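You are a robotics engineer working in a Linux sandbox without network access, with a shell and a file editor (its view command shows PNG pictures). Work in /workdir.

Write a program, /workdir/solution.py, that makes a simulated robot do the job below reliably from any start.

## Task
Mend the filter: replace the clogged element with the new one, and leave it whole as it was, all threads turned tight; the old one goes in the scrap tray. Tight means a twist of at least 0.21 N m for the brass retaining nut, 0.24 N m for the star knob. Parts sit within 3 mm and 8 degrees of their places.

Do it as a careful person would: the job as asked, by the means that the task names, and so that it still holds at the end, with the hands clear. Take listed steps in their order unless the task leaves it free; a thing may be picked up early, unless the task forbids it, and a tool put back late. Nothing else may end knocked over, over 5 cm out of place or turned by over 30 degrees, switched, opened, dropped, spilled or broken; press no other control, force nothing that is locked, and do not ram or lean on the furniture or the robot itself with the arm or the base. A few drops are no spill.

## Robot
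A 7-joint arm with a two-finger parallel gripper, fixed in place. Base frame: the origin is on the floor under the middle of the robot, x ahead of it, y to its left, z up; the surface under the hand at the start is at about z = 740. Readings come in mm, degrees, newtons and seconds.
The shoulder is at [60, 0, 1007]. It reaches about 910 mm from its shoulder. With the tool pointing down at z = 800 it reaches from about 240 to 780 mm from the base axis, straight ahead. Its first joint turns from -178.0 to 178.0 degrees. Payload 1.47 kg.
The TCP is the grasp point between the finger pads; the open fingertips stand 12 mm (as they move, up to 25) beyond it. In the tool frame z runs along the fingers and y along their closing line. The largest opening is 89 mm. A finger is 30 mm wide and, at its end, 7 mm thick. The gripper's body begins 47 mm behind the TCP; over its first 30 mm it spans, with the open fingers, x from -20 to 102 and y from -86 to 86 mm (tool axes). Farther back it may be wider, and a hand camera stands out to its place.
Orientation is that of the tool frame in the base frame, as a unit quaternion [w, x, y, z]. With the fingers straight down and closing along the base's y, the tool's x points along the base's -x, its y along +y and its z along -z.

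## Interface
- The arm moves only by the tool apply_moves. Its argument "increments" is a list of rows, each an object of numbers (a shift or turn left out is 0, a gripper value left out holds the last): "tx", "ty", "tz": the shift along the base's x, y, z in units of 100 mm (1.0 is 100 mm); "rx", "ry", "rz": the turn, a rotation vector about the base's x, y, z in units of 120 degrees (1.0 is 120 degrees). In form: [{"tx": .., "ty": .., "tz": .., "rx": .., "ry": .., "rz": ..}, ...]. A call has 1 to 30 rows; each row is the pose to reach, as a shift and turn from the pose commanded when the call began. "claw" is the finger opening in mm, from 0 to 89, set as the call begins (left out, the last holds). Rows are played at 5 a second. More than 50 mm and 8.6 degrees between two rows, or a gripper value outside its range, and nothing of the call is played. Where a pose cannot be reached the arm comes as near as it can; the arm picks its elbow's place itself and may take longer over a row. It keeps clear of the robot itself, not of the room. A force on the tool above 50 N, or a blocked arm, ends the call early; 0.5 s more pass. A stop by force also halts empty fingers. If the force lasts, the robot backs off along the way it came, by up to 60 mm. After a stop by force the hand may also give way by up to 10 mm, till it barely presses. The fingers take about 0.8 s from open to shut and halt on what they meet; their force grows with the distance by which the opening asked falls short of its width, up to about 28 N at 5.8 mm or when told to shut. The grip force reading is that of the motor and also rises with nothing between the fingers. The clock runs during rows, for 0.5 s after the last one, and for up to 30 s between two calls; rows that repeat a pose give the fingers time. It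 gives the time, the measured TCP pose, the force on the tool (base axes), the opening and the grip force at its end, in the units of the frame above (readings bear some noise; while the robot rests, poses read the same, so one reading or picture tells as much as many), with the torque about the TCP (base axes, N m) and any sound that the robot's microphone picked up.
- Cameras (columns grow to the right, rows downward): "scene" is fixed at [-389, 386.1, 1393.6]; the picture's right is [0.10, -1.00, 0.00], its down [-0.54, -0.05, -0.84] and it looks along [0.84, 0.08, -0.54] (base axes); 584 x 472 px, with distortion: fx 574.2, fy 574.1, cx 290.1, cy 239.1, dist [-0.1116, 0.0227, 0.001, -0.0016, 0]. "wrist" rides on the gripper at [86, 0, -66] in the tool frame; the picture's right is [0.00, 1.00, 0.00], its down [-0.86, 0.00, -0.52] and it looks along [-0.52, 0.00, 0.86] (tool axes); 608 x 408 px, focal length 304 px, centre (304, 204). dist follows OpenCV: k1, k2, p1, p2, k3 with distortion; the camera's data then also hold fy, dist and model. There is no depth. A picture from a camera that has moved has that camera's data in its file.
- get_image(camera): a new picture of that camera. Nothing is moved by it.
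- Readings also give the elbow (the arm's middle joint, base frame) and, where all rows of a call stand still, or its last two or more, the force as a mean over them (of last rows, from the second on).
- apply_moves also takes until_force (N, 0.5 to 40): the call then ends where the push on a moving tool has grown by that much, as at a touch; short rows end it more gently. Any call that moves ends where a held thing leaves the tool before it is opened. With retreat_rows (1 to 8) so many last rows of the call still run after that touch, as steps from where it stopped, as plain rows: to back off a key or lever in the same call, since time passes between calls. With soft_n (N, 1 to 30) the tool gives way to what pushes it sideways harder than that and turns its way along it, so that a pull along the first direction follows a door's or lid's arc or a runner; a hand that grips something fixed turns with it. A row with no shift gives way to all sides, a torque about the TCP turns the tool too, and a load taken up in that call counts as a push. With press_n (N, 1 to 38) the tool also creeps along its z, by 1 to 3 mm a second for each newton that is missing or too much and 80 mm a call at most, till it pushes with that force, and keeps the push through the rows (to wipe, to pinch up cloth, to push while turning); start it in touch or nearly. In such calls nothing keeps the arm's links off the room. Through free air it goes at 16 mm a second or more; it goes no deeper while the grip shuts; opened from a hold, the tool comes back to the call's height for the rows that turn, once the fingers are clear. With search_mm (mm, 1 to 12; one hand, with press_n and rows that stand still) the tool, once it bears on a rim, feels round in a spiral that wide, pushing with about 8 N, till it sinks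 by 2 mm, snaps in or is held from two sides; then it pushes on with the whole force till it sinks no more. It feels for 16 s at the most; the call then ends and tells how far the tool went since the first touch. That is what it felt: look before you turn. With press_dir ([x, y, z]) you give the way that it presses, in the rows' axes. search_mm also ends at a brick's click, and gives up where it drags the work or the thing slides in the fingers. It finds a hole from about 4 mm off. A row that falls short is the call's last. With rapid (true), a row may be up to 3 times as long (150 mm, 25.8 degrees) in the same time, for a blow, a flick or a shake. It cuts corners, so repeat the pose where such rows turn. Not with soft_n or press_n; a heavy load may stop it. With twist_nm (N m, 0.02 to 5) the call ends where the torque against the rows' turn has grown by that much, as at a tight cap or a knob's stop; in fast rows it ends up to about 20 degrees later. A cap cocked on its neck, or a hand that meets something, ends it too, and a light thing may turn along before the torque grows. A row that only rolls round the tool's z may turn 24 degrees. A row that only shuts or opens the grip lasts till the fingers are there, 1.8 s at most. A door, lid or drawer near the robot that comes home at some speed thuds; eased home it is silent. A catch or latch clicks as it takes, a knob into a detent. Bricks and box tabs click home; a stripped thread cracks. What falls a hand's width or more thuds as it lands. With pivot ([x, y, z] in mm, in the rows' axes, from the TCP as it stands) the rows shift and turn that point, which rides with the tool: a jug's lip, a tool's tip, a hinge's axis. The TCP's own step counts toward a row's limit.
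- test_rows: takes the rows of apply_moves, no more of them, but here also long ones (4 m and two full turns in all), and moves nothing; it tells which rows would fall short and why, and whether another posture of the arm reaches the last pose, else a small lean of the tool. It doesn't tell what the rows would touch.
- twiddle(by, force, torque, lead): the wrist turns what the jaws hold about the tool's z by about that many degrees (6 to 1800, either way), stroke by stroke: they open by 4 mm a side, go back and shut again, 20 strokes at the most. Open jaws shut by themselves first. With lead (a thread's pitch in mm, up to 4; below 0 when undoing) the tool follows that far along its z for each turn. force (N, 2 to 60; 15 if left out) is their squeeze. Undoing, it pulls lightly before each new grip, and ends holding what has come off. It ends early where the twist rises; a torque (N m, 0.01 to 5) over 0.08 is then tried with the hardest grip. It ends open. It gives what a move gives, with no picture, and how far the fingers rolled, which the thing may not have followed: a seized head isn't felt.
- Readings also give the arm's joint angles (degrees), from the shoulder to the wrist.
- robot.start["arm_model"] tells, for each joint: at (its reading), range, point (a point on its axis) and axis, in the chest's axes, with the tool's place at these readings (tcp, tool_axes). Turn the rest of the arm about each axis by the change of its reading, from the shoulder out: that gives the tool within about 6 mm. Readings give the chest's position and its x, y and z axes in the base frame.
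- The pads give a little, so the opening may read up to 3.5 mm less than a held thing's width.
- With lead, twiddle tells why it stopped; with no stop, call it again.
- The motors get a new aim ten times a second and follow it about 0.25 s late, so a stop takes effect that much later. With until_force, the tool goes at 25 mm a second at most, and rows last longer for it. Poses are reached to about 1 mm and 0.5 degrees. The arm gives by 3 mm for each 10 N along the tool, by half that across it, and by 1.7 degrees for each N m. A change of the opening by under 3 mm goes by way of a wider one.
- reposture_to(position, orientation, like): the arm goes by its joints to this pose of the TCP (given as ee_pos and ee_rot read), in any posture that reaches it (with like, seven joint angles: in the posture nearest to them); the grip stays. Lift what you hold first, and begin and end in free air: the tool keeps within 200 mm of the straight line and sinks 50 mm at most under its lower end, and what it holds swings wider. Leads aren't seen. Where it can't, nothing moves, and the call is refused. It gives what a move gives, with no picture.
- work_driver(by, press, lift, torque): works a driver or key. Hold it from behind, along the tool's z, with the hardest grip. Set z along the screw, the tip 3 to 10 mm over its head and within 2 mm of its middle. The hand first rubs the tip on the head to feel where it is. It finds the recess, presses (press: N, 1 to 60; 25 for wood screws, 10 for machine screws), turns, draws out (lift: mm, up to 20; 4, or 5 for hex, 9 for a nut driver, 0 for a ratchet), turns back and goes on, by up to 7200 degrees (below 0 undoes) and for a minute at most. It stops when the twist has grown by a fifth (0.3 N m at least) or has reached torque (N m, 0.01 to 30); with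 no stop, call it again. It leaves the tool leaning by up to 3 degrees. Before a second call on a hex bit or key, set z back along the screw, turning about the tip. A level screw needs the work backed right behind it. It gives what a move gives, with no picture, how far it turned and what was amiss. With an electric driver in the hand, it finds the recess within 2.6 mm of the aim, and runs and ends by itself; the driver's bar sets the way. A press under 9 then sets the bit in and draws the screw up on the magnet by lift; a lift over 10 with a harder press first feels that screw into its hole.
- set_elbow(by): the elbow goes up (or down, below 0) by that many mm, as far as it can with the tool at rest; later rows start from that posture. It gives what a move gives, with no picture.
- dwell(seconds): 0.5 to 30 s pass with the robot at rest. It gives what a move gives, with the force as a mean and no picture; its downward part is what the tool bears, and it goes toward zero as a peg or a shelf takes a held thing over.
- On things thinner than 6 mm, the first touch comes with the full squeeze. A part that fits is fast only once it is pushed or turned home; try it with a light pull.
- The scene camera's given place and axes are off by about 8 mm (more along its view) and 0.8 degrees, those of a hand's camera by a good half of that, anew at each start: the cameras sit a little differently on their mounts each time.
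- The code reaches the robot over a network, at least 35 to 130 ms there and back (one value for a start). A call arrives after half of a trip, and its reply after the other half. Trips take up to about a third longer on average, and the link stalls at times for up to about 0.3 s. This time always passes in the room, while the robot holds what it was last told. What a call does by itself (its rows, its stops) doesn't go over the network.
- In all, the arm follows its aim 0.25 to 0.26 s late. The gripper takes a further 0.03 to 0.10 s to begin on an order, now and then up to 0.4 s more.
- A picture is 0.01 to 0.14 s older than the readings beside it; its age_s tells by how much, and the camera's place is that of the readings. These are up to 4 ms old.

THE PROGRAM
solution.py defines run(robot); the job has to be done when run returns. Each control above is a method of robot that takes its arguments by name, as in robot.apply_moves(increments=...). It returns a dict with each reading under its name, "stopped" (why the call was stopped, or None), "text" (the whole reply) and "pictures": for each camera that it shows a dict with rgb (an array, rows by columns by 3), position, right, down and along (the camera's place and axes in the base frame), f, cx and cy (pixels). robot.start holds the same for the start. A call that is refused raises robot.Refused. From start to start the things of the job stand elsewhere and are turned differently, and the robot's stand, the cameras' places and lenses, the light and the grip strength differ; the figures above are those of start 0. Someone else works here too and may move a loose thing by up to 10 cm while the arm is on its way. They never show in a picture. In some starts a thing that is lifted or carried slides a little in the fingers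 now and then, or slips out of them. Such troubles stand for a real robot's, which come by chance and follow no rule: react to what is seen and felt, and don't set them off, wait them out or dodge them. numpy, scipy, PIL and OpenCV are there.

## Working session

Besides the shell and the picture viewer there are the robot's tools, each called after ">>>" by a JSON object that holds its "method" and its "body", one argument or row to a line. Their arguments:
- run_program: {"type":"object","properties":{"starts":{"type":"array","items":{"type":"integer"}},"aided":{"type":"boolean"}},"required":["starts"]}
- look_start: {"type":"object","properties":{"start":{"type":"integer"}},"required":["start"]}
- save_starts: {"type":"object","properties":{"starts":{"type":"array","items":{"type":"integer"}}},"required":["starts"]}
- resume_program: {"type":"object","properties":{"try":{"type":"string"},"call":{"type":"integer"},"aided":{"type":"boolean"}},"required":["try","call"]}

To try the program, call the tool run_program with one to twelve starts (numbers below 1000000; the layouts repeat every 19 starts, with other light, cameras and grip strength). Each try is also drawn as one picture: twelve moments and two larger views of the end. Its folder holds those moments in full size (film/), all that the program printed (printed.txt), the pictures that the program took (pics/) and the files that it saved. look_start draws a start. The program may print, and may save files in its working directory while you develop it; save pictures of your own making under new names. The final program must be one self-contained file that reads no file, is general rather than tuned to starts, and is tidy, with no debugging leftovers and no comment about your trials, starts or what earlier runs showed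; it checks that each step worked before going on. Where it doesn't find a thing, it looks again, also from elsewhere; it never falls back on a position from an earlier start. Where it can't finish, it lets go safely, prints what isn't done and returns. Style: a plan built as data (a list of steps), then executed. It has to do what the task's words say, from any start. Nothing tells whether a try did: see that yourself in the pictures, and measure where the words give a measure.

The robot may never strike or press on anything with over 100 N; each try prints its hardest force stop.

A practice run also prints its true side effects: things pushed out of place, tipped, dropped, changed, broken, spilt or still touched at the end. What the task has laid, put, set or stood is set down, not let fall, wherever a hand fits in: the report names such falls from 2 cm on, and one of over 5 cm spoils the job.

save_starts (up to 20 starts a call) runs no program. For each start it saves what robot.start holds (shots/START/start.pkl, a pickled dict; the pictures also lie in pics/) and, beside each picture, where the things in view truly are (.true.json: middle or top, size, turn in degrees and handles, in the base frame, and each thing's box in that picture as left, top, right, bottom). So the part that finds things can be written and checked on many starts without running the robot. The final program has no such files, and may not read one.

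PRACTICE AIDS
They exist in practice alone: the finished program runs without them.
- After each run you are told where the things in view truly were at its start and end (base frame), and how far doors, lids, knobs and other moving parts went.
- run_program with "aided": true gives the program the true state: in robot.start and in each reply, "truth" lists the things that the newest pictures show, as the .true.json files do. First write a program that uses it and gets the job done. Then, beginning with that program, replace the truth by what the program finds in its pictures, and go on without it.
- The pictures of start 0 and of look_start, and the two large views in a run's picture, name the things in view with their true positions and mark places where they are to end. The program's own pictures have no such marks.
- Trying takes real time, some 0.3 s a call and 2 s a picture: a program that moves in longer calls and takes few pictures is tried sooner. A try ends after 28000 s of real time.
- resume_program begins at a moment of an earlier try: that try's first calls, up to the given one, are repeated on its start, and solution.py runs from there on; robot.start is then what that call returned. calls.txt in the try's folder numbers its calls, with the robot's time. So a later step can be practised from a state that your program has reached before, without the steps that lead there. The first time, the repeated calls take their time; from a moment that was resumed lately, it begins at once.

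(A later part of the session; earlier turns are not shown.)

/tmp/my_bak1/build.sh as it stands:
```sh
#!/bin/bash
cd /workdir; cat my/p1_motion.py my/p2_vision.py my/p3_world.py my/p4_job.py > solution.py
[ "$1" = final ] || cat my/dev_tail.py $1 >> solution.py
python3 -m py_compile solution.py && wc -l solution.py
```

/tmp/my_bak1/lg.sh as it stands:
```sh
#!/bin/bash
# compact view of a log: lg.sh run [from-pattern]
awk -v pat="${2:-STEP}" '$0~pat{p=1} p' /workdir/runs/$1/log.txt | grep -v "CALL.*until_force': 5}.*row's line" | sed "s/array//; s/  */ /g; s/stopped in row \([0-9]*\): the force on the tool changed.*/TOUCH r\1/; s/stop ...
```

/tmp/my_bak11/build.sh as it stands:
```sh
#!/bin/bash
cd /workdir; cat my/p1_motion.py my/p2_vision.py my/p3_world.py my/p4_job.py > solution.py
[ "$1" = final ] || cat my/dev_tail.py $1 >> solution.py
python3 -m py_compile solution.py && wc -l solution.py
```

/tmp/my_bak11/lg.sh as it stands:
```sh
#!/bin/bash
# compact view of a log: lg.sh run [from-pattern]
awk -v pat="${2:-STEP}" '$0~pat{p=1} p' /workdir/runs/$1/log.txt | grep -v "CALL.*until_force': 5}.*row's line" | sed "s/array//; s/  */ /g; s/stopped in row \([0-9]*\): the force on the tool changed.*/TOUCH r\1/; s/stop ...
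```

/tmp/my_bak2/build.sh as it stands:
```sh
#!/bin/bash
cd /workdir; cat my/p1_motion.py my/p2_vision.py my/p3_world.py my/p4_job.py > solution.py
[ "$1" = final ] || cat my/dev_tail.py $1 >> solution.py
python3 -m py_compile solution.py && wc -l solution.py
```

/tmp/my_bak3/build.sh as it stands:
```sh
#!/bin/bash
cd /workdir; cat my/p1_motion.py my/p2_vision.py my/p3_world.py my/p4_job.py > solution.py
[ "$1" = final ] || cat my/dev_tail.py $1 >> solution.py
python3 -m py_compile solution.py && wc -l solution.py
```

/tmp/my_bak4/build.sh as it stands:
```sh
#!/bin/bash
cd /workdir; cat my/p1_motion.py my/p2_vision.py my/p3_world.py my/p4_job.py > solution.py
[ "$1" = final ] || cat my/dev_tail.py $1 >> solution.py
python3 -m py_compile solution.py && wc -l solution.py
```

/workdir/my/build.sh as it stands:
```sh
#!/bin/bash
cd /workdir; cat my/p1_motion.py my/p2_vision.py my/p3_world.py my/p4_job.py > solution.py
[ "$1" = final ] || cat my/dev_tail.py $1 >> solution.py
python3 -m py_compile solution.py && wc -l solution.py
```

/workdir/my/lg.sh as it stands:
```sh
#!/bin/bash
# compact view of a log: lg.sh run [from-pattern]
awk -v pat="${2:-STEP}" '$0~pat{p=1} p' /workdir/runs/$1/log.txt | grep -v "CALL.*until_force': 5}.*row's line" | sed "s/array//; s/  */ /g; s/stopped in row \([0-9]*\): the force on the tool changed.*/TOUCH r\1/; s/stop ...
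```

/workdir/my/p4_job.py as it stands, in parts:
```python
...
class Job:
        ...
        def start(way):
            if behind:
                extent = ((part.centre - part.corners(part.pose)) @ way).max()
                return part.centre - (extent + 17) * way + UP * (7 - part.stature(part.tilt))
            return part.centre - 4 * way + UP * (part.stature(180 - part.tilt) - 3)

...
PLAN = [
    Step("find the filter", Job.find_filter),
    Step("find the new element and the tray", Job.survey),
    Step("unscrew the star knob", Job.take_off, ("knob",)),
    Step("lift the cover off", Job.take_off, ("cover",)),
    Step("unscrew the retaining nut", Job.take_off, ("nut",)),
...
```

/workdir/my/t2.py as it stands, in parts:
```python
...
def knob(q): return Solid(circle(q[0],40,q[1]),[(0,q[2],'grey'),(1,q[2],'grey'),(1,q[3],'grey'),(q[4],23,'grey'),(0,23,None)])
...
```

>>> {"method": "run_program", "body": {
  "starts": [3006,3008,3010,3011,3012,3004],
  "aided": true
}}

```text
start 3006: the program ran to its end; ended at 527 s after 289 calls; force stops 0; side effects: none; picture: runs/043_start3006/film.png
truly, at the start (base frame, mm): element middle [537.0, 148.0, 786.0], turned -90.0 degrees; filter cover middle [440.0, 100.0, 835.0], turned -90.0 degrees; star knob middle [440.0, 100.0, 891.0], turned -90.0 degrees; scrap tray top [535.0, -95.0, 762.0], turned -90.0 degrees; scrap tray middle [535.0, -95.0, 773.0], turned -90.0 degrees
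truly, at the end (base frame, mm): element middle [537.0, 148.0, 786.0], turned -90.0 degrees; filter cover middle [440.0, 100.0, 835.0], turned 112.0 degrees; star knob middle [460.0, 250.0, 769.0], turned 32.0 degrees; scrap tray top [535.0, -95.0, 762.0], turned -90.0 degrees; filter head middle [440.0, 100.0, 829.0], turned -90.0 degrees; filter kit board middle [460.0, 100.0, 749.0], turned -90.0 degrees; scrap tray middle [535.0, -95.0, 773.0], turned -90.0 degrees; filter leaflet middle [768.0, 209.0, 873.0], turned -82.0 degrees; knurled collet nut middle [606.0, 480.0, 752.0], turned 90.0 degrees
lift the cover off: the cover slipped out of the fingers
put the cover on: the cover slipped out of the fingers
lift the cover off: the cover slipped out of the fingers
put the cover on: the cover slipped out of the fingers
The filter has its new element and both threads are tight.
t 526.9 calls 289 pics 72

start 3008: the program ran to its end; ended at 510 s after 288 calls; force stops 0; side effects: none; picture: runs/043_start3008/film.png
truly, at the start (base frame, mm): element middle [279.0, 569.0, 786.0], turned -94.0 degrees; filter cover middle [240.0, 453.0, 835.0], turned -45.0 degrees; star knob middle [240.0, 453.0, 891.0], turned -45.0 degrees; scrap tray top [445.0, 382.0, 762.0], turned -45.0 degrees; scrap tray middle [445.0, 382.0, 773.0], turned -45.0 degrees
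truly, at the end (base frame, mm): element middle [279.0, 569.0, 786.0], turned -94.0 degrees; filter cover middle [241.0, 453.0, 835.0], turned -104.0 degrees; star knob middle [148.0, 573.0, 769.0], turned 81.0 degrees; scrap tray top [445.0, 382.0, 762.0], turned -45.0 degrees; filter head middle [240.0, 453.0, 829.0], turned -45.0 degrees; filter kit board middle [255.0, 467.0, 749.0], turned -45.0 degrees; scrap tray middle [445.0, 382.0, 773.0], turned -45.0 degrees; filter leaflet middle [474.0, 716.0, 873.0], turned -26.0 degrees
lift the cover off: the cover slipped out of the fingers
put the cover on: the cover slipped out of the fingers
lift the cover off: the cover slipped out of the fingers
put the cover on: the cover slipped out of the fingers
The filter has its new element and both threads are tight.
t 510.3 calls 288 pics 70

start 3010: the program ran to its end; ended at 519 s after 285 calls; force stops 0; side effects: none; picture: runs/043_start3010/film.png
truly, at the start (base frame, mm): element middle [148.0, 589.0, 786.0], turned 123.0 degrees; filter cover middle [240.0, 523.0, 835.0], turned -45.0 degrees; star knob middle [240.0, 523.0, 891.0], turned -45.0 degrees; scrap tray top [445.0, 453.0, 762.0], turned -45.0 degrees
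truly, at the end (base frame, mm): element middle [148.0, 589.0, 786.0], turned 123.0 degrees; filter cover middle [241.0, 523.0, 835.0], turned 120.0 degrees; star knob middle [311.0, 418.0, 769.0], turned 59.0 degrees; scrap tray top [445.0, 453.0, 762.0], turned -45.0 degrees; filter head middle [240.0, 523.0, 829.0], turned -45.0 degrees; filter kit board middle [255.0, 537.0, 749.0], turned -45.0 degrees; scrap tray middle [445.0, 453.0, 773.0], turned -45.0 degrees; filter leaflet middle [391.0, 835.0, 873.0], turned -57.0 degrees; knurled collet nut middle [42.0, 863.0, 752.0], turned 135.0 degrees
lift the cover off: the cover slipped out of the fingers
put the cover on: the cover slipped out of the fingers
lift the cover off: the cover slipped out of the fingers
put the cover on: the cover slipped out of the fingers
The filter has its new element and both threads are tight.
t 519.1 calls 285 pics 70

start 3011: the program ran to its end; ended at 533 s after 292 calls; force stops 0; side effects: none; picture: runs/043_start3011/film.png
truly, at the start (base frame, mm): element middle [253.0, 735.0, 786.0], turned -61.0 degrees; filter cover middle [276.0, 488.0, 835.0], turned -45.0 degrees; star knob middle [276.0, 488.0, 891.0], turned -45.0 degrees; scrap tray top [481.0, 417.0, 762.0], turned -45.0 degrees; scrap tray middle [481.0, 417.0, 773.0], turned -45.0 degrees
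truly, at the end (base frame, mm): element middle [253.0, 735.0, 786.0], turned -61.0 degrees; filter cover middle [275.0, 488.0, 835.0], turned -47.0 degrees; star knob middle [183.0, 608.0, 769.0], turned 79.0 degrees; scrap tray top [481.0, 417.0, 762.0], turned -45.0 degrees; filter head middle [276.0, 488.0, 829.0], turned -45.0 degrees; filter kit board middle [290.0, 502.0, 749.0], turned -45.0 degrees; scrap tray middle [481.0, 417.0, 773.0], turned -45.0 degrees; filter leaflet middle [608.0, 704.0, 873.0], turned -43.0 degrees; knurled collet nut middle [78.0, 827.0, 752.0], turned 135.0 degrees
lift the cover off: the cover slipped out of the fingers
put the cover on: the cover slipped out of the fingers
lift the cover off: the cover slipped out of the fingers
put the cover on: the cover slipped out of the fingers
The filter has its new element and both threads are tight.
t 532.7 calls 292 pics 72

start 3012: the program ran to its end; ended at 528 s after 304 calls; force stops 0; side effects: none; picture: runs/043_start3012/film.png
truly, at the start (base frame, mm): element middle [217.0, 804.0, 759.0], turned 131.0 degrees; filter cover middle [170.0, 523.0, 835.0], turned -45.0 degrees; star knob middle [170.0, 523.0, 891.0], turned -45.0 degrees; scrap tray top [375.0, 453.0, 762.0], turned -45.0 degrees; scrap tray middle [375.0, 453.0, 773.0], turned -45.0 degrees; filter head middle [170.0, 523.0, 829.0], turned -45.0 degrees; filter kit board middle [184.0, 537.0, 749.0], turned -45.0 degrees
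truly, at the end (base frame, mm): element middle [217.0, 804.0, 759.0], turned 131.0 degrees; filter cover middle [170.0, 523.0, 835.0], turned 40.0 degrees; star knob middle [298.0, 546.0, 769.0], turned 66.0 degrees; scrap tray top [375.0, 453.0, 762.0], turned -45.0 degrees; filter head middle [170.0, 523.0, 829.0], turned -45.0 degrees; filter kit board middle [184.0, 537.0, 749.0], turned -45.0 degrees; scrap tray middle [375.0, 453.0, 773.0], turned -45.0 degrees; filter leaflet middle [439.0, 795.0, 873.0], turned -60.0 degrees; knurled collet nut middle [-28.0, 863.0, 752.0], turned 135.0 degrees; knurled collet nut middle [18.0, 909.0, 752.0], turned 135.0 degrees
lift the cover off: the cover slipped out of the fingers
put the cover on: the cover slipped out of the fingers
lift the cover off: the cover slipped out of the fingers
put the cover on: the cover slipped out of the fingers
The filter has its new element and both threads are tight.
t 527.7 calls 304 pics 78

start 3004: the program ran to its end; ended at 536 s after 285 calls; force stops 0; side effects: none; picture: runs/043_start3004/film.png
truly, at the start (base frame, mm): element middle [328.0, 691.0, 760.0], turned -44.0 degrees; filter cover middle [311.0, 382.0, 835.0], turned -45.0 degrees; star knob middle [311.0, 382.0, 891.0], turned -45.0 degrees; scrap tray top [516.0, 311.0, 762.0], turned -45.0 degrees; filter head middle [311.0, 382.0, 829.0], turned -45.0 degrees; filter kit board middle [325.0, 396.0, 749.0], turned -45.0 degrees; scrap tray middle [516.0, 311.0, 773.0], turned -45.0 degrees
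truly, at the end (base frame, mm): element middle [328.0, 691.0, 760.0], turned -44.0 degrees; filter cover middle [311.0, 382.0, 835.0], turned 145.0 degrees; star knob middle [219.0, 503.0, 769.0], turned 73.0 degrees; scrap tray top [516.0, 311.0, 762.0], turned -45.0 degrees; filter head middle [311.0, 382.0, 829.0], turned -45.0 degrees; filter kit board middle [325.0, 396.0, 749.0], turned -45.0 degrees; scrap tray middle [516.0, 311.0, 773.0], turned -45.0 degrees; filter leaflet middle [561.0, 662.0, 873.0], turned -42.0 degrees; knurled collet nut middle [113.0, 721.0, 752.0], turned 135.0 degrees
lift the cover off: the cover slipped out of the fingers
put the cover on: the cover slipped out of the fingers
lift the cover off: the cover slipped out of the fingers
put the cover on: the cover slipped out of the fingers
The filter has its new element and both threads are tight.
t 536.2 calls 285 pics 70
```

```bash
cd /workdir; my/build.sh final
```

```text
1799 solution.py
```

>>> {"method": "run_program", "body": {
  "starts": [4009]
}}

```text
start 4009: the program ran to its end; ended at 774 s after 467 calls; force stops 0; side effects: none; picture: runs/044_start4009/film.png
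truly, at the start (base frame, mm): element middle [252.0, 593.0, 786.0], turned -9.0 degrees; filter cover middle [240.0, 453.0, 835.0], turned -45.0 degrees; star knob middle [240.0, 453.0, 891.0], turned -45.0 degrees; scrap tray top [445.0, 382.0, 762.0], turned -45.0 degrees; filter head middle [240.0, 453.0, 829.0], turned -45.0 degrees; filter kit board middle [255.0, 467.0, 749.0], turned -45.0 degrees
truly, at the end (base frame, mm): filter cover middle [240.0, 453.0, 835.0], turned -47.0 degrees; star knob middle [240.0, 453.0, 891.0], turned 107.0 degrees; clogged element middle [446.0, 382.0, 790.0], turned -136.0 degrees; scrap tray top [446.0, 382.0, 762.0], turned -45.0 degrees; filter head middle [240.0, 453.0, 829.0], turned -45.0 degrees; filter kit board middle [255.0, 467.0, 749.0], turned -45.0 degrees; filter leaflet middle [449.0, 749.0, 873.0], turned -33.0 degrees; scrap tray middle [446.0, 382.0, 773.0], turned -45.0 degrees
put the retaining nut on: the retaining nut slipped out of the fingers
The retaining nut is turned tight, to 0.43 N m.
The star knob is turned tight, to 0.44 N m.
The filter has its new element and both threads are tight.
```

```bash
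cd /workdir; cp solution.py /tmp/final_v5.py; rm -rf /tmp/my_bak12; mkdir /tmp/my_bak12; cp my/*.py my/*.sh /tmp/my_bak12; for r in runs/043_*; do echo == $r; grep -E "LETGO|guess3 cover" $r/log.txt | sed 's/array//; s/\[(.*)\] err/err/' | cut -c1-150; done; tail -3 runs/044_start4009/calls.txt; ls -la --time-style=full-iso runs/044_start4009 | head; ls -la --time-style=full-iso runs/044_start4009/pics | sed -n '4p;$p'
```

```text
== runs/043_start3004
[119 t216] LETGO take off 15 cover foot 158 gap 0.1 (([ 6., -6., 99.]), 16)
[131 t236] v26 guess3 cover 0.72 err [0.7 0.3 0.2] tilt 16.3/16 [ 6. -5. 99.]
[163 t298] LETGO lower_onto_rod off 11 cover foot 157 gap 0.1 (([-1.,  8., 99.]), 16)
[175 t318] v38 guess3 cover 0.67 err [-0.1 -0.6 -0.8] tilt 15.3/16 [-0.  7. 98.]
[208 t386] LETGO take off 19 cover foot 157 gap 0.2 (([-2., -7., 99.]), 16)
[220 t406] v51 guess3 cover 0.7 err [ 0.3 -0.3 -0. ] tilt 16.3/16 [-1. -7. 99.]
[252 t467] LETGO lower_onto_rod off 19 cover foot 157 gap 0.2 (([ 7.,  1., 99.]), 16)
[264 t488] v63 guess3 cover 0.72 err [ 0.3 -0.3 -0.2] tilt 16.5/16 [ 7.  1. 99.]
== runs/043_start3006
[119 t211] LETGO take off 21 cover foot 159 gap 0.1 (([ -7.,   1., 100.]), 16)
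[131 t231] v26 guess3 cover 0.61 err [-0.5  0.5 -1.2] tilt 15.8/16 [-7.  0. 98.]
[163 t292] LETGO lower_onto_rod off 17 cover foot 156 gap 0.0 (([ -1.,   7., 100.]), 17)
[175 t312] v38 guess3 cover 0.65 err [ 0.3  0.3 -1.2] tilt 16.5/17 [-1.  7. 98.]
[213 t382] LETGO take off 4 cover foot 158 gap 0.0 (([  0.,  -1., 103.]), 6)
[225 t402] v53 guess3 cover 0.6 err [ 0.2  0.2 -0.3] tilt 6.8/6 [  0.  -1. 102.]
[257 t460] LETGO lower_onto_rod off 12 cover foot 156 gap 0.0 (([  4.,  -6., 100.]), 16)
[269 t481] v65 guess3 cover 0.64 err [-0.2  0.2 -0.7] tilt 16.3/16 [ 4. -6. 99.]
== runs/043_start3008
[119 t204] LETGO take off 14 cover foot 159 gap 0.1 (([ 7.,  3., 99.]), 16)
[131 t225] v26 guess3 cover 0.68 err [0.6 0.5 0.2] tilt 16.2/16 [ 7.  4. 99.]
[164 t287] LETGO lower_onto_rod off 7 cover foot 156 gap 0.0 (([ 7.,  2., 99.]), 17)
[176 t307] v38 guess3 cover 0.71 err [-0.3 -0.1  0.2] tilt 16.7/17 [ 7.  2. 99.]
[210 t372] LETGO take off 10 cover foot 159 gap 0.0 (([-8., -1., 99.]), 16)
[222 t392] v51 guess3 cover 0.66 err [ 0.3 -0.1  0. ] tilt 16.1/16 [-7. -1. 99.]
[255 t453] LETGO lower_onto_rod off 1 cover foot 155 gap 0.0 (([ 0.,  1., 77.]), 0)
[267 t472] v63 guess3 cover 0.73 err [-0.3 -0.3  0.2] tilt 0.0/0 [ 0.  0. 77.]
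== runs/043_start3010
[119 t209] LETGO take off 16 cover foot 158 gap 0.0 (([ 5., -5., 99.]), 16)
[131 t229] v26 guess3 cover 0.63 err [-0.3  0.2 -0.3] tilt 16.1/16 [ 5. -6. 99.]
[163 t288] LETGO lower_onto_rod off 20 cover foot 156 gap 0.1 (([ 1., -7., 99.]), 16)
[175 t308] v38 guess3 cover 0.62 err [-0.4 -0.4 -1. ] tilt 16.6/16 [ 1. -7. 98.]
[208 t372] LETGO take off 10 cover foot 157 gap 0.2 (([ 1., -7., 99.]), 16)
[220 t392] v51 guess3 cover 0.63 err [-0.6 -0.1 -0.2] tilt 15.5/16 [ 0. -7. 99.]
[252 t450] LETGO lower_onto_rod off 14 cover foot 156 gap 0.0 (([ 7.,  2., 99.]), 16)
[264 t470] v63 guess3 cover 0.68 err [-0.1  0.2 -0.7] tilt 16.2/16 [ 7.  2. 98.]
== runs/043_start3011
[119 t207] LETGO take off 22 cover foot 158 gap 0.0 (([ -8.,  -0., 100.]), 16)
[131 t228] v26 guess3 cover 0.71 err [ 0.2 -0.2 -1.2] tilt 16.2/16 [-7. -0. 99.]
[164 t290] LETGO lower_onto_rod off 7 cover foot 157 gap 0.1 (([ -7.,  -2., 100.]), 16)
[176 t310] v38 guess3 cover 0.72 err [ 0.2 -0.1 -1.2] tilt 16.2/16 [-7. -2. 98.]
[215 t382] LETGO take off 22 cover foot 157 gap 0.0 (([ -1.,  -1., 102.]), 9)
[227 t402] v53 guess3 cover 0.72 err [-0.2  0.5 -0.5] tilt 9.1/9 [ -2.  -1. 101.]
[260 t466] LETGO lower_onto_rod off 3 cover foot 157 gap 0.1 (([  0.,   0., 103.]), 7)
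[272 t486] v65 guess3 cover 0.71 err [ 0.1  0.1 -1.5] tilt 6.7/7 [  0.   0. 101.]
== runs/043_start3012
[113 t195] LETGO take off 23 cover foot 156 gap 0.1 (([  7.,  -3., 100.]), 16)
[125 t215] v24 guess3 cover 0.72 err [ 0.1  0.5 -0.7] tilt 15.7/16 [ 6. -3. 99.]
[157 t275] LETGO lower_onto_rod off 9 cover foot 156 gap 0.0 (([ -7.,  -1., 100.]), 16)
[169 t296] v36 guess3 cover 0.68 err [ 0.2 -0.2 -1.2] tilt 16.3/16 [-7. -1. 98.]
[227 t382] LETGO take off 10 cover foot 157 gap 0.1 (([  0.,  -7., 100.]), 16)
[239 t402] v59 guess3 cover 0.68 err [-0.  -0.2 -1. ] tilt 16.4/16 [ 0. -7. 99.]
[271 t460] LETGO lower_onto_rod off 7 cover foot 155 gap 0.0 (([  4.,   1., 102.]), 12)
[283 t481] v71 guess3 cover 0.72 err [ 0.1 -0.1 -0.9] tilt 11.9/12 [  4.   1. 101.]
465 772.5 s get_image
466 773.7 s apply_moves
467 773.8 s get_image
total 1480
drwxr-xr-x   4 agent agent    4096 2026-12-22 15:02:56.472548886 +0000 .
drwxr-xr-x 192 agent agent   12288 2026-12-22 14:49:00.788508935 +0000 ..
-rw-r--r--   1 agent agent   10882 1970-01-01 00:00:00.000000000 +0000 calls.txt
drwxr-xr-x   2 agent agent    4096 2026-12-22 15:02:56.404548883 +0000 film
-rw-r--r--   1 agent agent 1383794 1970-01-01 00:00:00.000000000 +0000 film.png
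drwxr-xr-x   2 agent agent    4096 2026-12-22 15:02:31.587163970 +0000 pics
-rw-r--r--   1 agent agent     222 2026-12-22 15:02:31.600547697 +0000 printed.txt
-rw-r--r--   1 agent agent   87058 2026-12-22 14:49:00.794194046 +0000 solution.py
-rw-r--r-- 1 agent agent    272 1970-01-01 00:00:00.000000000 +0000 000_scene.json
-rw-r--r-- 1 agent agent 292765 1970-01-01 00:00:00.000000000 +0000 515_wrist.png
```

View /workdir/runs/044_start4009/film.png

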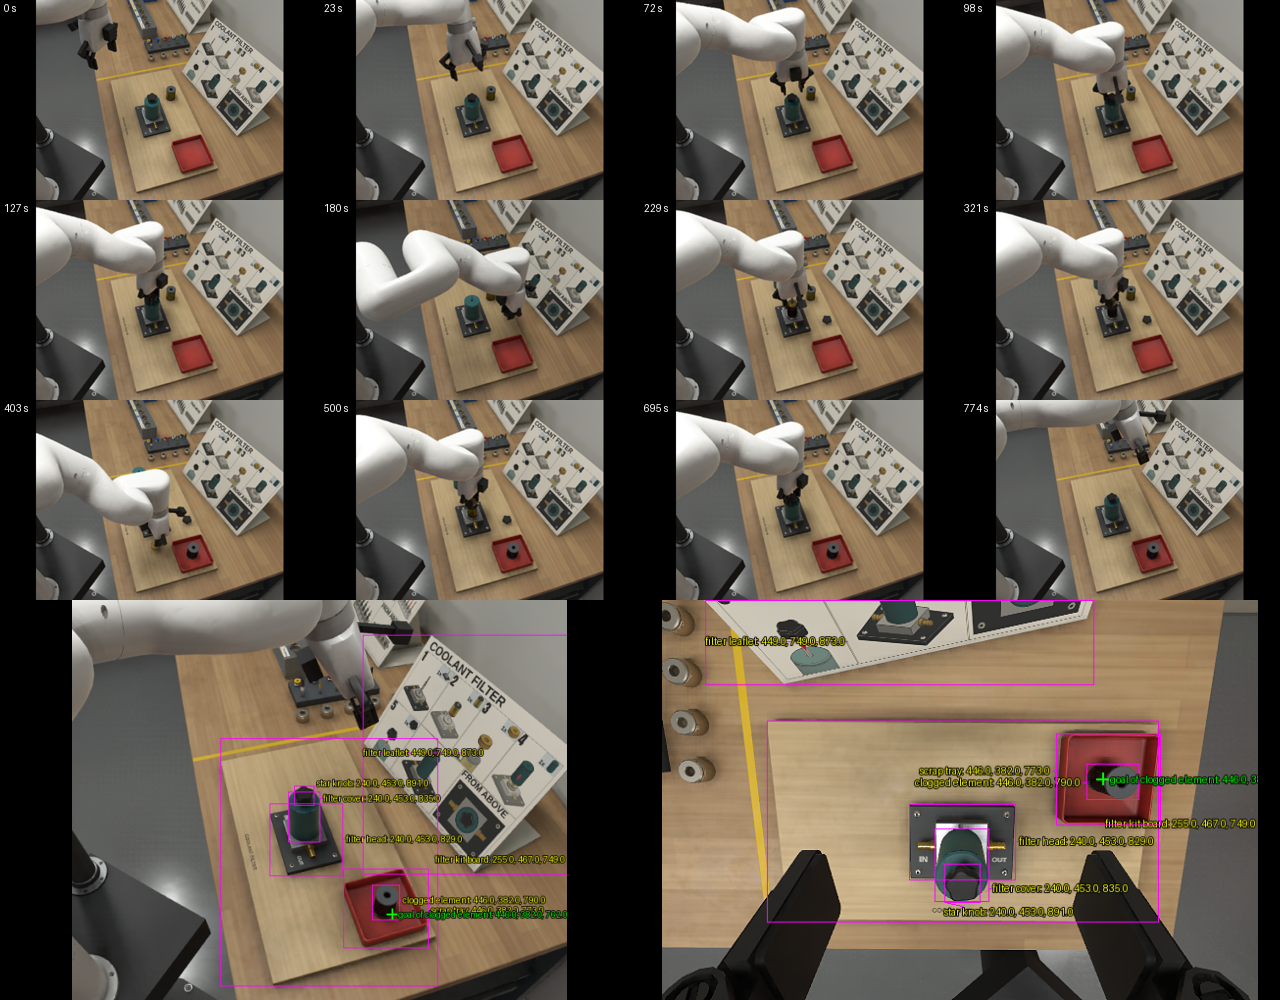

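```bash
cd /workdir; cat > my/x_short.py <<'E'

PLAN[:]=PLAN[:3]
_run2=run
def run(robot):
    if 'wrist' not in robot.start.get('pictures',{}):
        robot.start['pictures']=robot.get_image(camera='wrist')['pictures']
    robot.start.setdefault('arm_model',{'range':[[-175.0, 175.0], [-116.0, 118.0], [-175.0, 175.0], [-3.0, 181.0], [-175.0, 175.0], [-95.0, 178.0], [-175.0, 175.0]]})
    _run2(robot)
E
my/build.sh my/x_short.py
```

```text
1896 solution.py
```

>>> {"method": "resume_program", "body": {
  "try": "040_start3004",
  "call": 108,
  "aided": true
}}

```text
start 3004: the program ran to its end; ended at 2597 s after 846 calls; force stops 0; side effects: none; picture: runs/045_start3004/film.png
truly, at the start (base frame, mm): element middle [328.0, 691.0, 760.0], turned -44.0 degrees; filter cover middle [311.0, 382.0, 835.0], turned -45.0 degrees; star knob middle [311.0, 382.0, 891.0], turned -45.0 degrees; scrap tray top [516.0, 311.0, 762.0], turned -45.0 degrees; filter head middle [311.0, 382.0, 829.0], turned -45.0 degrees; filter kit board middle [325.0, 396.0, 749.0], turned -45.0 degrees; scrap tray middle [516.0, 311.0, 773.0], turned -45.0 degrees
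truly, at the end (base frame, mm): element middle [328.0, 691.0, 760.0], turned -44.0 degrees; filter cover middle [311.0, 382.0, 835.0], turned -45.0 degrees; scrap tray top [516.0, 311.0, 762.0], turned -45.0 degrees; filter head middle [311.0, 382.0, 829.0], turned -45.0 degrees; filter kit board middle [325.0, 396.0, 749.0], turned -45.0 degrees; scrap tray middle [516.0, 311.0, 773.0], turned -45.0 degrees; filter leaflet middle [561.0, 662.0, 873.0], turned -42.0 degrees; knurled collet nut middle [113.0, 721.0, 752.0], turned 135.0 degrees
unscrew the star knob: the star knob is nowhere to be seen
unscrew the star knob: the star knob is nowhere to be seen
unscrew the star knob: the star knob is nowhere to be seen
unscrew the star knob: the star knob is nowhere to be seen
unscrew the star knob: the star knob is nowhere to be seen
unscrew the star knob: the star knob is nowhere to be seen
unscrew the star knob: the star knob is nowhere to be seen
unscrew the star knob: the star knob is nowhere to be seen
unscrew the star knob: the star knob is nowhere to be seen
unscrew the star knob: the star knob is nowhere to be seen
Not done: unscrew the star knob
t 2596.8 calls 845 pics 378
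```

```bash
cd /workdir; my/build.sh final; my/lg.sh $(ls runs | tail -1) "unscrew the star" 200 | head -70
```

```text
1799 solution.py
[34 t255] ==== STEP unscrew the star knob
[34 t255] grasp knob [311.2 381.9 907.8] wrist -60 lean 0 play 18
[36 t260] CALL reposture_to [311.0, 381.9, 1119.9] F [-0.9, -0.2, 0.4] T 0.03 gap 88.9 | None | 
[36 t264] UNWOUND [86.2, 40.9, -75.4, 97.4, 41.0, 74.9, 68.2] -> [55.0, -11.9, 1.4, 107.3, 0.5, 74.6, -0.2] held None
[39 t268] v17 recognise knob False (0.01, 0) no truth [ -0.2 -0.1 122. ] (filter 0.89 at [-0.2 -0.1] e0.1)
[40 t268] v18 recognise filter True (0.89, 0) (filter 0.89 at [-0.1 -0.1] e0.1)
[47 t281] v21 guess3 knob 0.02 [(0.02, 0), (0.02, 0), (0.0, 0), (0.05, 63), (0.03, 6), (0.07, 21)] no truth [ 1. -0. 151.]
[48 t281] v22 guess1 knob 0.46 [(0.29, 0), (0.46, 40), (0.26, 90), (0.23, 180), (0.02, 0)] no truth [ 64. -36. 24.]
[55 t304] v25 guess3 knob 0.37 [(0.37, 0), (0.36, 40), (0.29, 90), (0.17, 180), (0.33, 42), (0.34, 75), (0.3, 100), (0.31, 121), (0.37, 0), (0.15, 180)] no truth [ 50. -23. 22.]
[57 t314] v26 guess1 knob 0.52 [(0.45, 0), (0.43, 40), (0.52, 90), (0.39, 180), (0.06, 0)] no truth [48. 23. 27.]
[63 t329] v29 guess3 knob 0.36 [(0.34, 0), (0.36, 40), (0.24, 90), (0.22, 180), (0.33, 22), (0.36, 42), (0.4, 98), (0.33, 123), (0.36, 40), (0.23, 140)] no truth [54. 25. 24.]
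[65 t340] v30 guess1 knob 0.52 [(0.42, 0), (0.52, 40), (0.28, 90), (0.32, 180), (0.0, 0)] no truth [-51. -27. 24.]
[71 t356] v33 guess3 knob 0.31 [(0.29, 0), (0.31, 40), (0.26, 90), (0.21, 180), (0.32, 54), (0.32, 53), (0.27, 90), (0.29, 128), (0.31, 40), (0.13, 140)] no truth [-51. -24. 24.]
[73 t364] v34 guess1 knob 0.44 [(0.24, 0), (0.44, 40), (0.36, 90), (0.26, 180), (0.0, 0)] no truth [69. 26. 24.]
[79 t380] v37 guess3 knob 0.33 [(0.25, 0), (0.24, 40), (0.25, 90), (0.19, 180), (0.29, 54), (0.33, 60), (0.21, 86), (0.23, 143), (0.33, 60), (0.1, 120)] no truth [54. 34. 27.]
[81 t389] v38 guess1 knob 0.46 [(0.38, 0), (0.46, 40), (0.39, 90), (0.2, 180), (0.03, 0)] no truth [-50. 25. 24.]
[88 t408] v41 guess3 knob 0.29 [(0.28, 0), (0.32, 40), (0.18, 90), (0.2, 180), (0.31, 29), (0.29, 56), (0.24, 94), (0.22, 115), (0.29, 40), (0.18, 140)] no truth [-51. 25. 24.]
[91 t420] v42 guess1 knob 0.48 [(0.48, 0), (0.41, 40), (0.3, 90), (0.26, 180), (0.02, 0)] no truth [358. 153. -6.]
[97 t434] v45 guess3 knob 0.27 [(0.14, 0), (0.14, 40), (0.16, 90), (0.1, 180), (0.17, 66), (0.27, 104), (0.25, 105), (0.23, 123), (0.27, 104), (0.06, 76)] no truth [372. 166. -3.]
[99 t444] v46 guess1 knob 0.38 [(0.35, 0), (0.37, 40), (0.38, 90), (0.33, 180), (0.0, 0)] no truth [-17. 53. 27.]
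[101 t450] v47 guess1 knob 0.4 [(0.4, 0), (0.32, 40), (0.16, 90), (0.4, 180), (0.0, 0)] no truth [-8. 47. 22.]
[107 t463] v50 guess3 knob 0.35 [(0.15, 0), (0.17, 40), (0.14, 90), (0.22, 180), (0.31, 74), (0.34, 75), (0.21, 82), (0.19, 117), (0.35, 75), (0.27, 105)] no truth [16. 48. 24.]
[109 t472] v51 guess1 knob 0.35 [(0.31, 0), (0.35, 40), (0.23, 90), (0.2, 180), (0.0, 0)] no truth [360. 309. -4.]
[116 t490] v54 guess3 filter 0.86 [(0.86, 0)] err [ 0.4 -0.2 -66.5] tilt 0.0/0 [ 0. -0. 5.]
[116 t490] PRINT unscrew the star knob: the star knob is nowhere to be seen
[119 t496] grasp knob [311.4 381.8 907.8] wrist -97 lean 0 play 18
[123 t505] v55 recognise knob False (0.02, 0) no truth [ -0.3 0.1 122. ] (filter 0.9 at [-0.3 0.1] e0.2)
[124 t505] v56 recognise filter True (0.9, 0) (filter 0.9 at [-0.3 0.1] e0.2)
[131 t518] v59 guess3 knob 0.25 [(0.08, 0), (0.05, 40), (0.04, 90), (0.06, 180), (0.06, 0), (0.06, 0), (0.07, 0), (0.12, 61), (0.26, 85), (0.17, 103), (0.07, 154), (0.15, 62), (0.14, 48), (0.14, 48), 
[132 t518] v60 guess1 knob 0.46 [(0.35, 0), (0.46, 40), (0.28, 90), (0.26, 180), (0.11, 0)] no truth [51. 25. 24.]
[139 t544] v63 guess3 knob 0.44 [(0.34, 0), (0.28, 40), (0.19, 90), (0.19, 180), (0.4, 49), (0.39, 54), (0.44, 96), (0.35, 125), (0.44, 96), (0.21, 84)] no truth [52. 18. 32.]
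[141 t554] v64 guess1 knob 0.5 [(0.5, 0), (0.4, 40), (0.49, 90), (0.39, 180), (0.06, 0)] no truth [ 53. -29. 22.]
[147 t570] v67 guess3 knob 0.4 [(0.21, 0), (0.27, 40), (0.3, 90), (0.22, 180), (0.3, 62), (0.29, 47), (0.4, 89), (0.26, 130), (0.4, 89), (0.26, 91)] no truth [ 53. -19. 31.]
[149 t580] v68 guess1 knob 0.51 [(0.4, 0), (0.51, 40), (0.27, 90), (0.32, 180), (0.0, 0)] no truth [-52. -27. 24.]
[155 t596] v71 guess3 knob 0.31 [(0.32, 0), (0.29, 40), (0.26, 90), (0.19, 180), (0.34, 45), (0.35, 58), (0.27, 90), (0.29, 128), (0.31, 0), (0.15, 180)] no truth [-51. -21. 22.]
[157 t605] v72 guess1 knob 0.39 [(0.29, 0), (0.29, 40), (0.39, 90), (0.23, 180), (0.0, 0)] no truth [69. 17. 27.]
[159 t610] v73 guess1 knob 0.42 [(0.39, 0), (0.42, 40), (0.35, 90), (0.22, 180), (0.02, 0)] no truth [-50. 20. 24.]
[166 t628] v76 guess3 knob 0.36 [(0.29, 0), (0.36, 40), (0.18, 90), (0.14, 180), (0.38, 36), (0.37, 44), (0.2, 97), (0.28, 124), (0.36, 40), (0.15, 140)] no truth [-51. 25. 24.]
[169 t642] v77 guess1 knob 0.46 [(0.46, 0), (0.39, 40), (0.44, 90), (0.26, 180), (0.03, 0)] no truth [360. 155. -6.]
[175 t656] v80 guess3 knob 0.19 [(0.03, 0), (0.14, 40), (0.19, 90), (0.1, 180), (0.18, 72), (0.14, 93), (0.19, 97), (0.15, 118), (0.19, 90), (0.14, 90)] no truth [366. 128. -1.]
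[177 t666] v81 guess1 knob 0.36 [(0.32, 0), (0.36, 40), (0.3, 90), (0.33, 180), (0.0, 0)] no truth [20. 51. 24.]
[179 t672] v82 guess1 knob 0.43 [(0.43, 0), (0.36, 40), (0.19, 90), (0.37, 180), (0.0, 0)] no truth [-8. 47. 22.]
[185 t685] v85 guess3 knob 0.24 [(0.18, 0), (0.16, 40), (0.21, 90), (0.18, 180), (0.24, 83), (0.29, 83), (0.28, 83), (0.25, 102), (0.22, 90), (0.24, 90)] no truth [-0. 44. 27.]
[187 t695] v86 guess1 knob 0.33 [(0.31, 0), (0.33, 40), (0.28, 90), (0.2, 180), (0.0, 0)] no truth [364. 310. -4.]
[194 t713] v89 guess3 filter 0.88 [(0.88, 0)] err [ 0.3 0.1 -66.5] tilt 0.0/0 [-0. 0. 5.]
[194 t713] PRINT unscrew the star knob: the star knob is nowhere to be seen
[197 t718] grasp knob [311.3 382.1 907.8] wrist -60 lean 0 play 18
[199 t722] CALL reposture_to [311.3, 381.8, 1120.0] F [0.0, 0.3, 0.2] T -0.01 gap 89.0 | None | 
[199 t724] UNWOUND [-35.5, -38.4, 87.4, 109.5, 19.3, 74.9, 88.4] -> [54.4, -11.9, 1.9, 107.3, 0.6, 74.5, -0.7] held None
[202 t729] v90 recognise knob False (0.02, 0) no truth [ 0.3 -0.2 122. ] (filter 0.89 at [ 0.3 -0.2] e0.5)
[203 t729] v91 recognise filter True (0.89, 0) (filter 0.89 at [ 0.3 -0.2] e0.5)
[210 t742] v94 guess3 knob 0.02 [(0.02, 0), (0.0, 0), (0.0, 0), (0.05, 46), (0.05, 65), (0.01, 20)] no truth [ 1. -0. 151.]
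[211 t742] v95 guess1 knob 0.42 [(0.32, 0), (0.42, 40), (0.25, 90), (0.24, 180), (0.02, 0)] no truth [ 64. -36. 24.]
[218 t764] v98 guess3 knob 0.36 [(0.36, 0), (0.33, 40), (0.24, 90), (0.19, 180), (0.36, 30), (0.36, 68), (0.29, 100), (0.32, 123), (0.36, 0), (0.14, 180)] no truth [ 51. -24. 22.]
[220 t774] v99 guess1 knob 0.47 [(0.46, 0), (0.47, 40), (0.33, 90), (0.37, 180), (0.03, 0)] no truth [55. 24. 24.]
[226 t790] v102 guess3 knob 0.32 [(0.33, 0), (0.29, 40), (0.19, 90), (0.25, 180), (0.33, 43), (0.32, 53), (0.28, 123), (0.32, 124), (0.32, 0), (0.15, 180)] no truth [51. 22. 22.]
[228 t801] v103 guess1 knob 0.5 [(0.41, 0), (0.5, 40), (0.25, 90), (0.38, 180), (0.0, 0)] no truth [-52. -26. 24.]
[234 t817] v106 guess3 knob 0.31 [(0.31, 0), (0.3, 40), (0.26, 90), (0.21, 180), (0.32, 53), (0.34, 58), (0.28, 89), (0.29, 127), (0.31, 0), (0.18, 180)] no truth [-51. -22. 22.]
[236 t826] v107 guess1 knob 0.33 [(0.32, 0), (0.29, 40), (0.33, 90), (0.25, 180), (0.0, 0)] no truth [71. 45. 27.]
[238 t831] v108 guess1 knob 0.39 [(0.36, 0), (0.37, 40), (0.39, 90), (0.21, 180), (0.03, 0)] no truth [-47. 18. 27.]
[240 t838] v109 guess1 knob 0.47 [(0.47, 0), (0.31, 40), (0.41, 90), (0.26, 180), (0.02, 0)] no truth [357. 154. -6.]
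[246 t852] v112 guess3 knob 0.25 [(0.07, 0), (0.13, 40), (0.12, 90), (0.1, 180), (0.14, 63), (0.26, 105), (0.25, 103), (0.25, 118), (0.25, 105), (0.05, 75)] no truth [372. 168. -3.]
[248 t863] v113 guess1 knob 0.33 [(0.28, 0), (0.33, 40), (0.3, 90), (0.33, 180), (0.0, 0)] no truth [-24. 45. 22.]
[250 t868] v114 guess1 knob 0.35 [(0.35, 0), (0.25, 40), (0.19, 90), (0.23, 180), (0.0, 0)] no truth [-9. 49. 22.]
[253 t877] v115 guess1 knob 0.39 [(0.35, 0), (0.39, 40), (0.29, 90), (0.2, 180), (0.0, 0)] no truth [360. 346. -4.]
[260 t895] v118 guess3 filter 0.85 [(0.85, 0)] err [ 0.3 -0.1 -66.5] tilt 0.0/0 [ 0. -0. 5.]
[260 t895] PRINT unscrew the star knob: the star knob is nowhere to be seen
[263 t901] grasp knob [311.3 381.9 907.8] wrist -61 lean 0 play 18
[266 t908] v119 recognise knob False (0.02, 0) no truth [ 0.1 -0. 122. ] (filter 0.89 at [ 0.1 -0. ] e0.3)
[267 t908] v120 recognise filter True (0.89, 0) (filter 0.89 at [ 0.1 -0. ] e0.3)
```

View /workdir/runs/045_start3004/film.png

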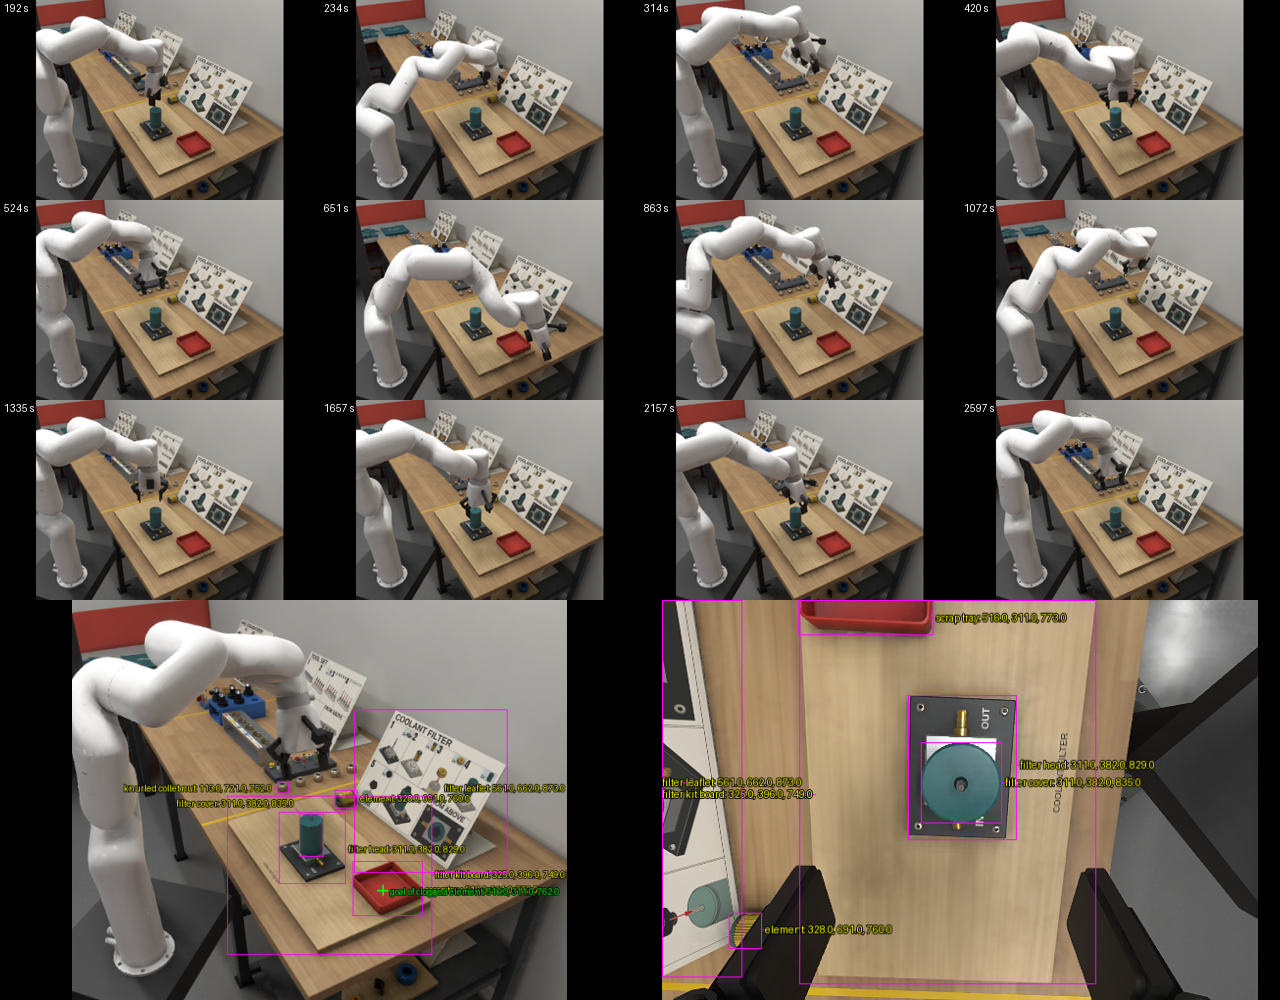

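```bash
cd /workdir; cmp solution.py /tmp/final_v5.py && echo same; awk 'length>120' solution.py | wc -l; python3 -m pyflakes solution.py 2>&1 | head; grep -c "knob.* err " runs/045_start3004/log.txt; uptime; nproc; df -h /workdir | tail -1
```

```text
same
0
python3.13: No module named pyflakes
0
 15:54:11 up  3:57,  0 users,  load average: 0.04, 0.14, 0.19
2
/dev/vda        252G   17G   65G  21% /
```

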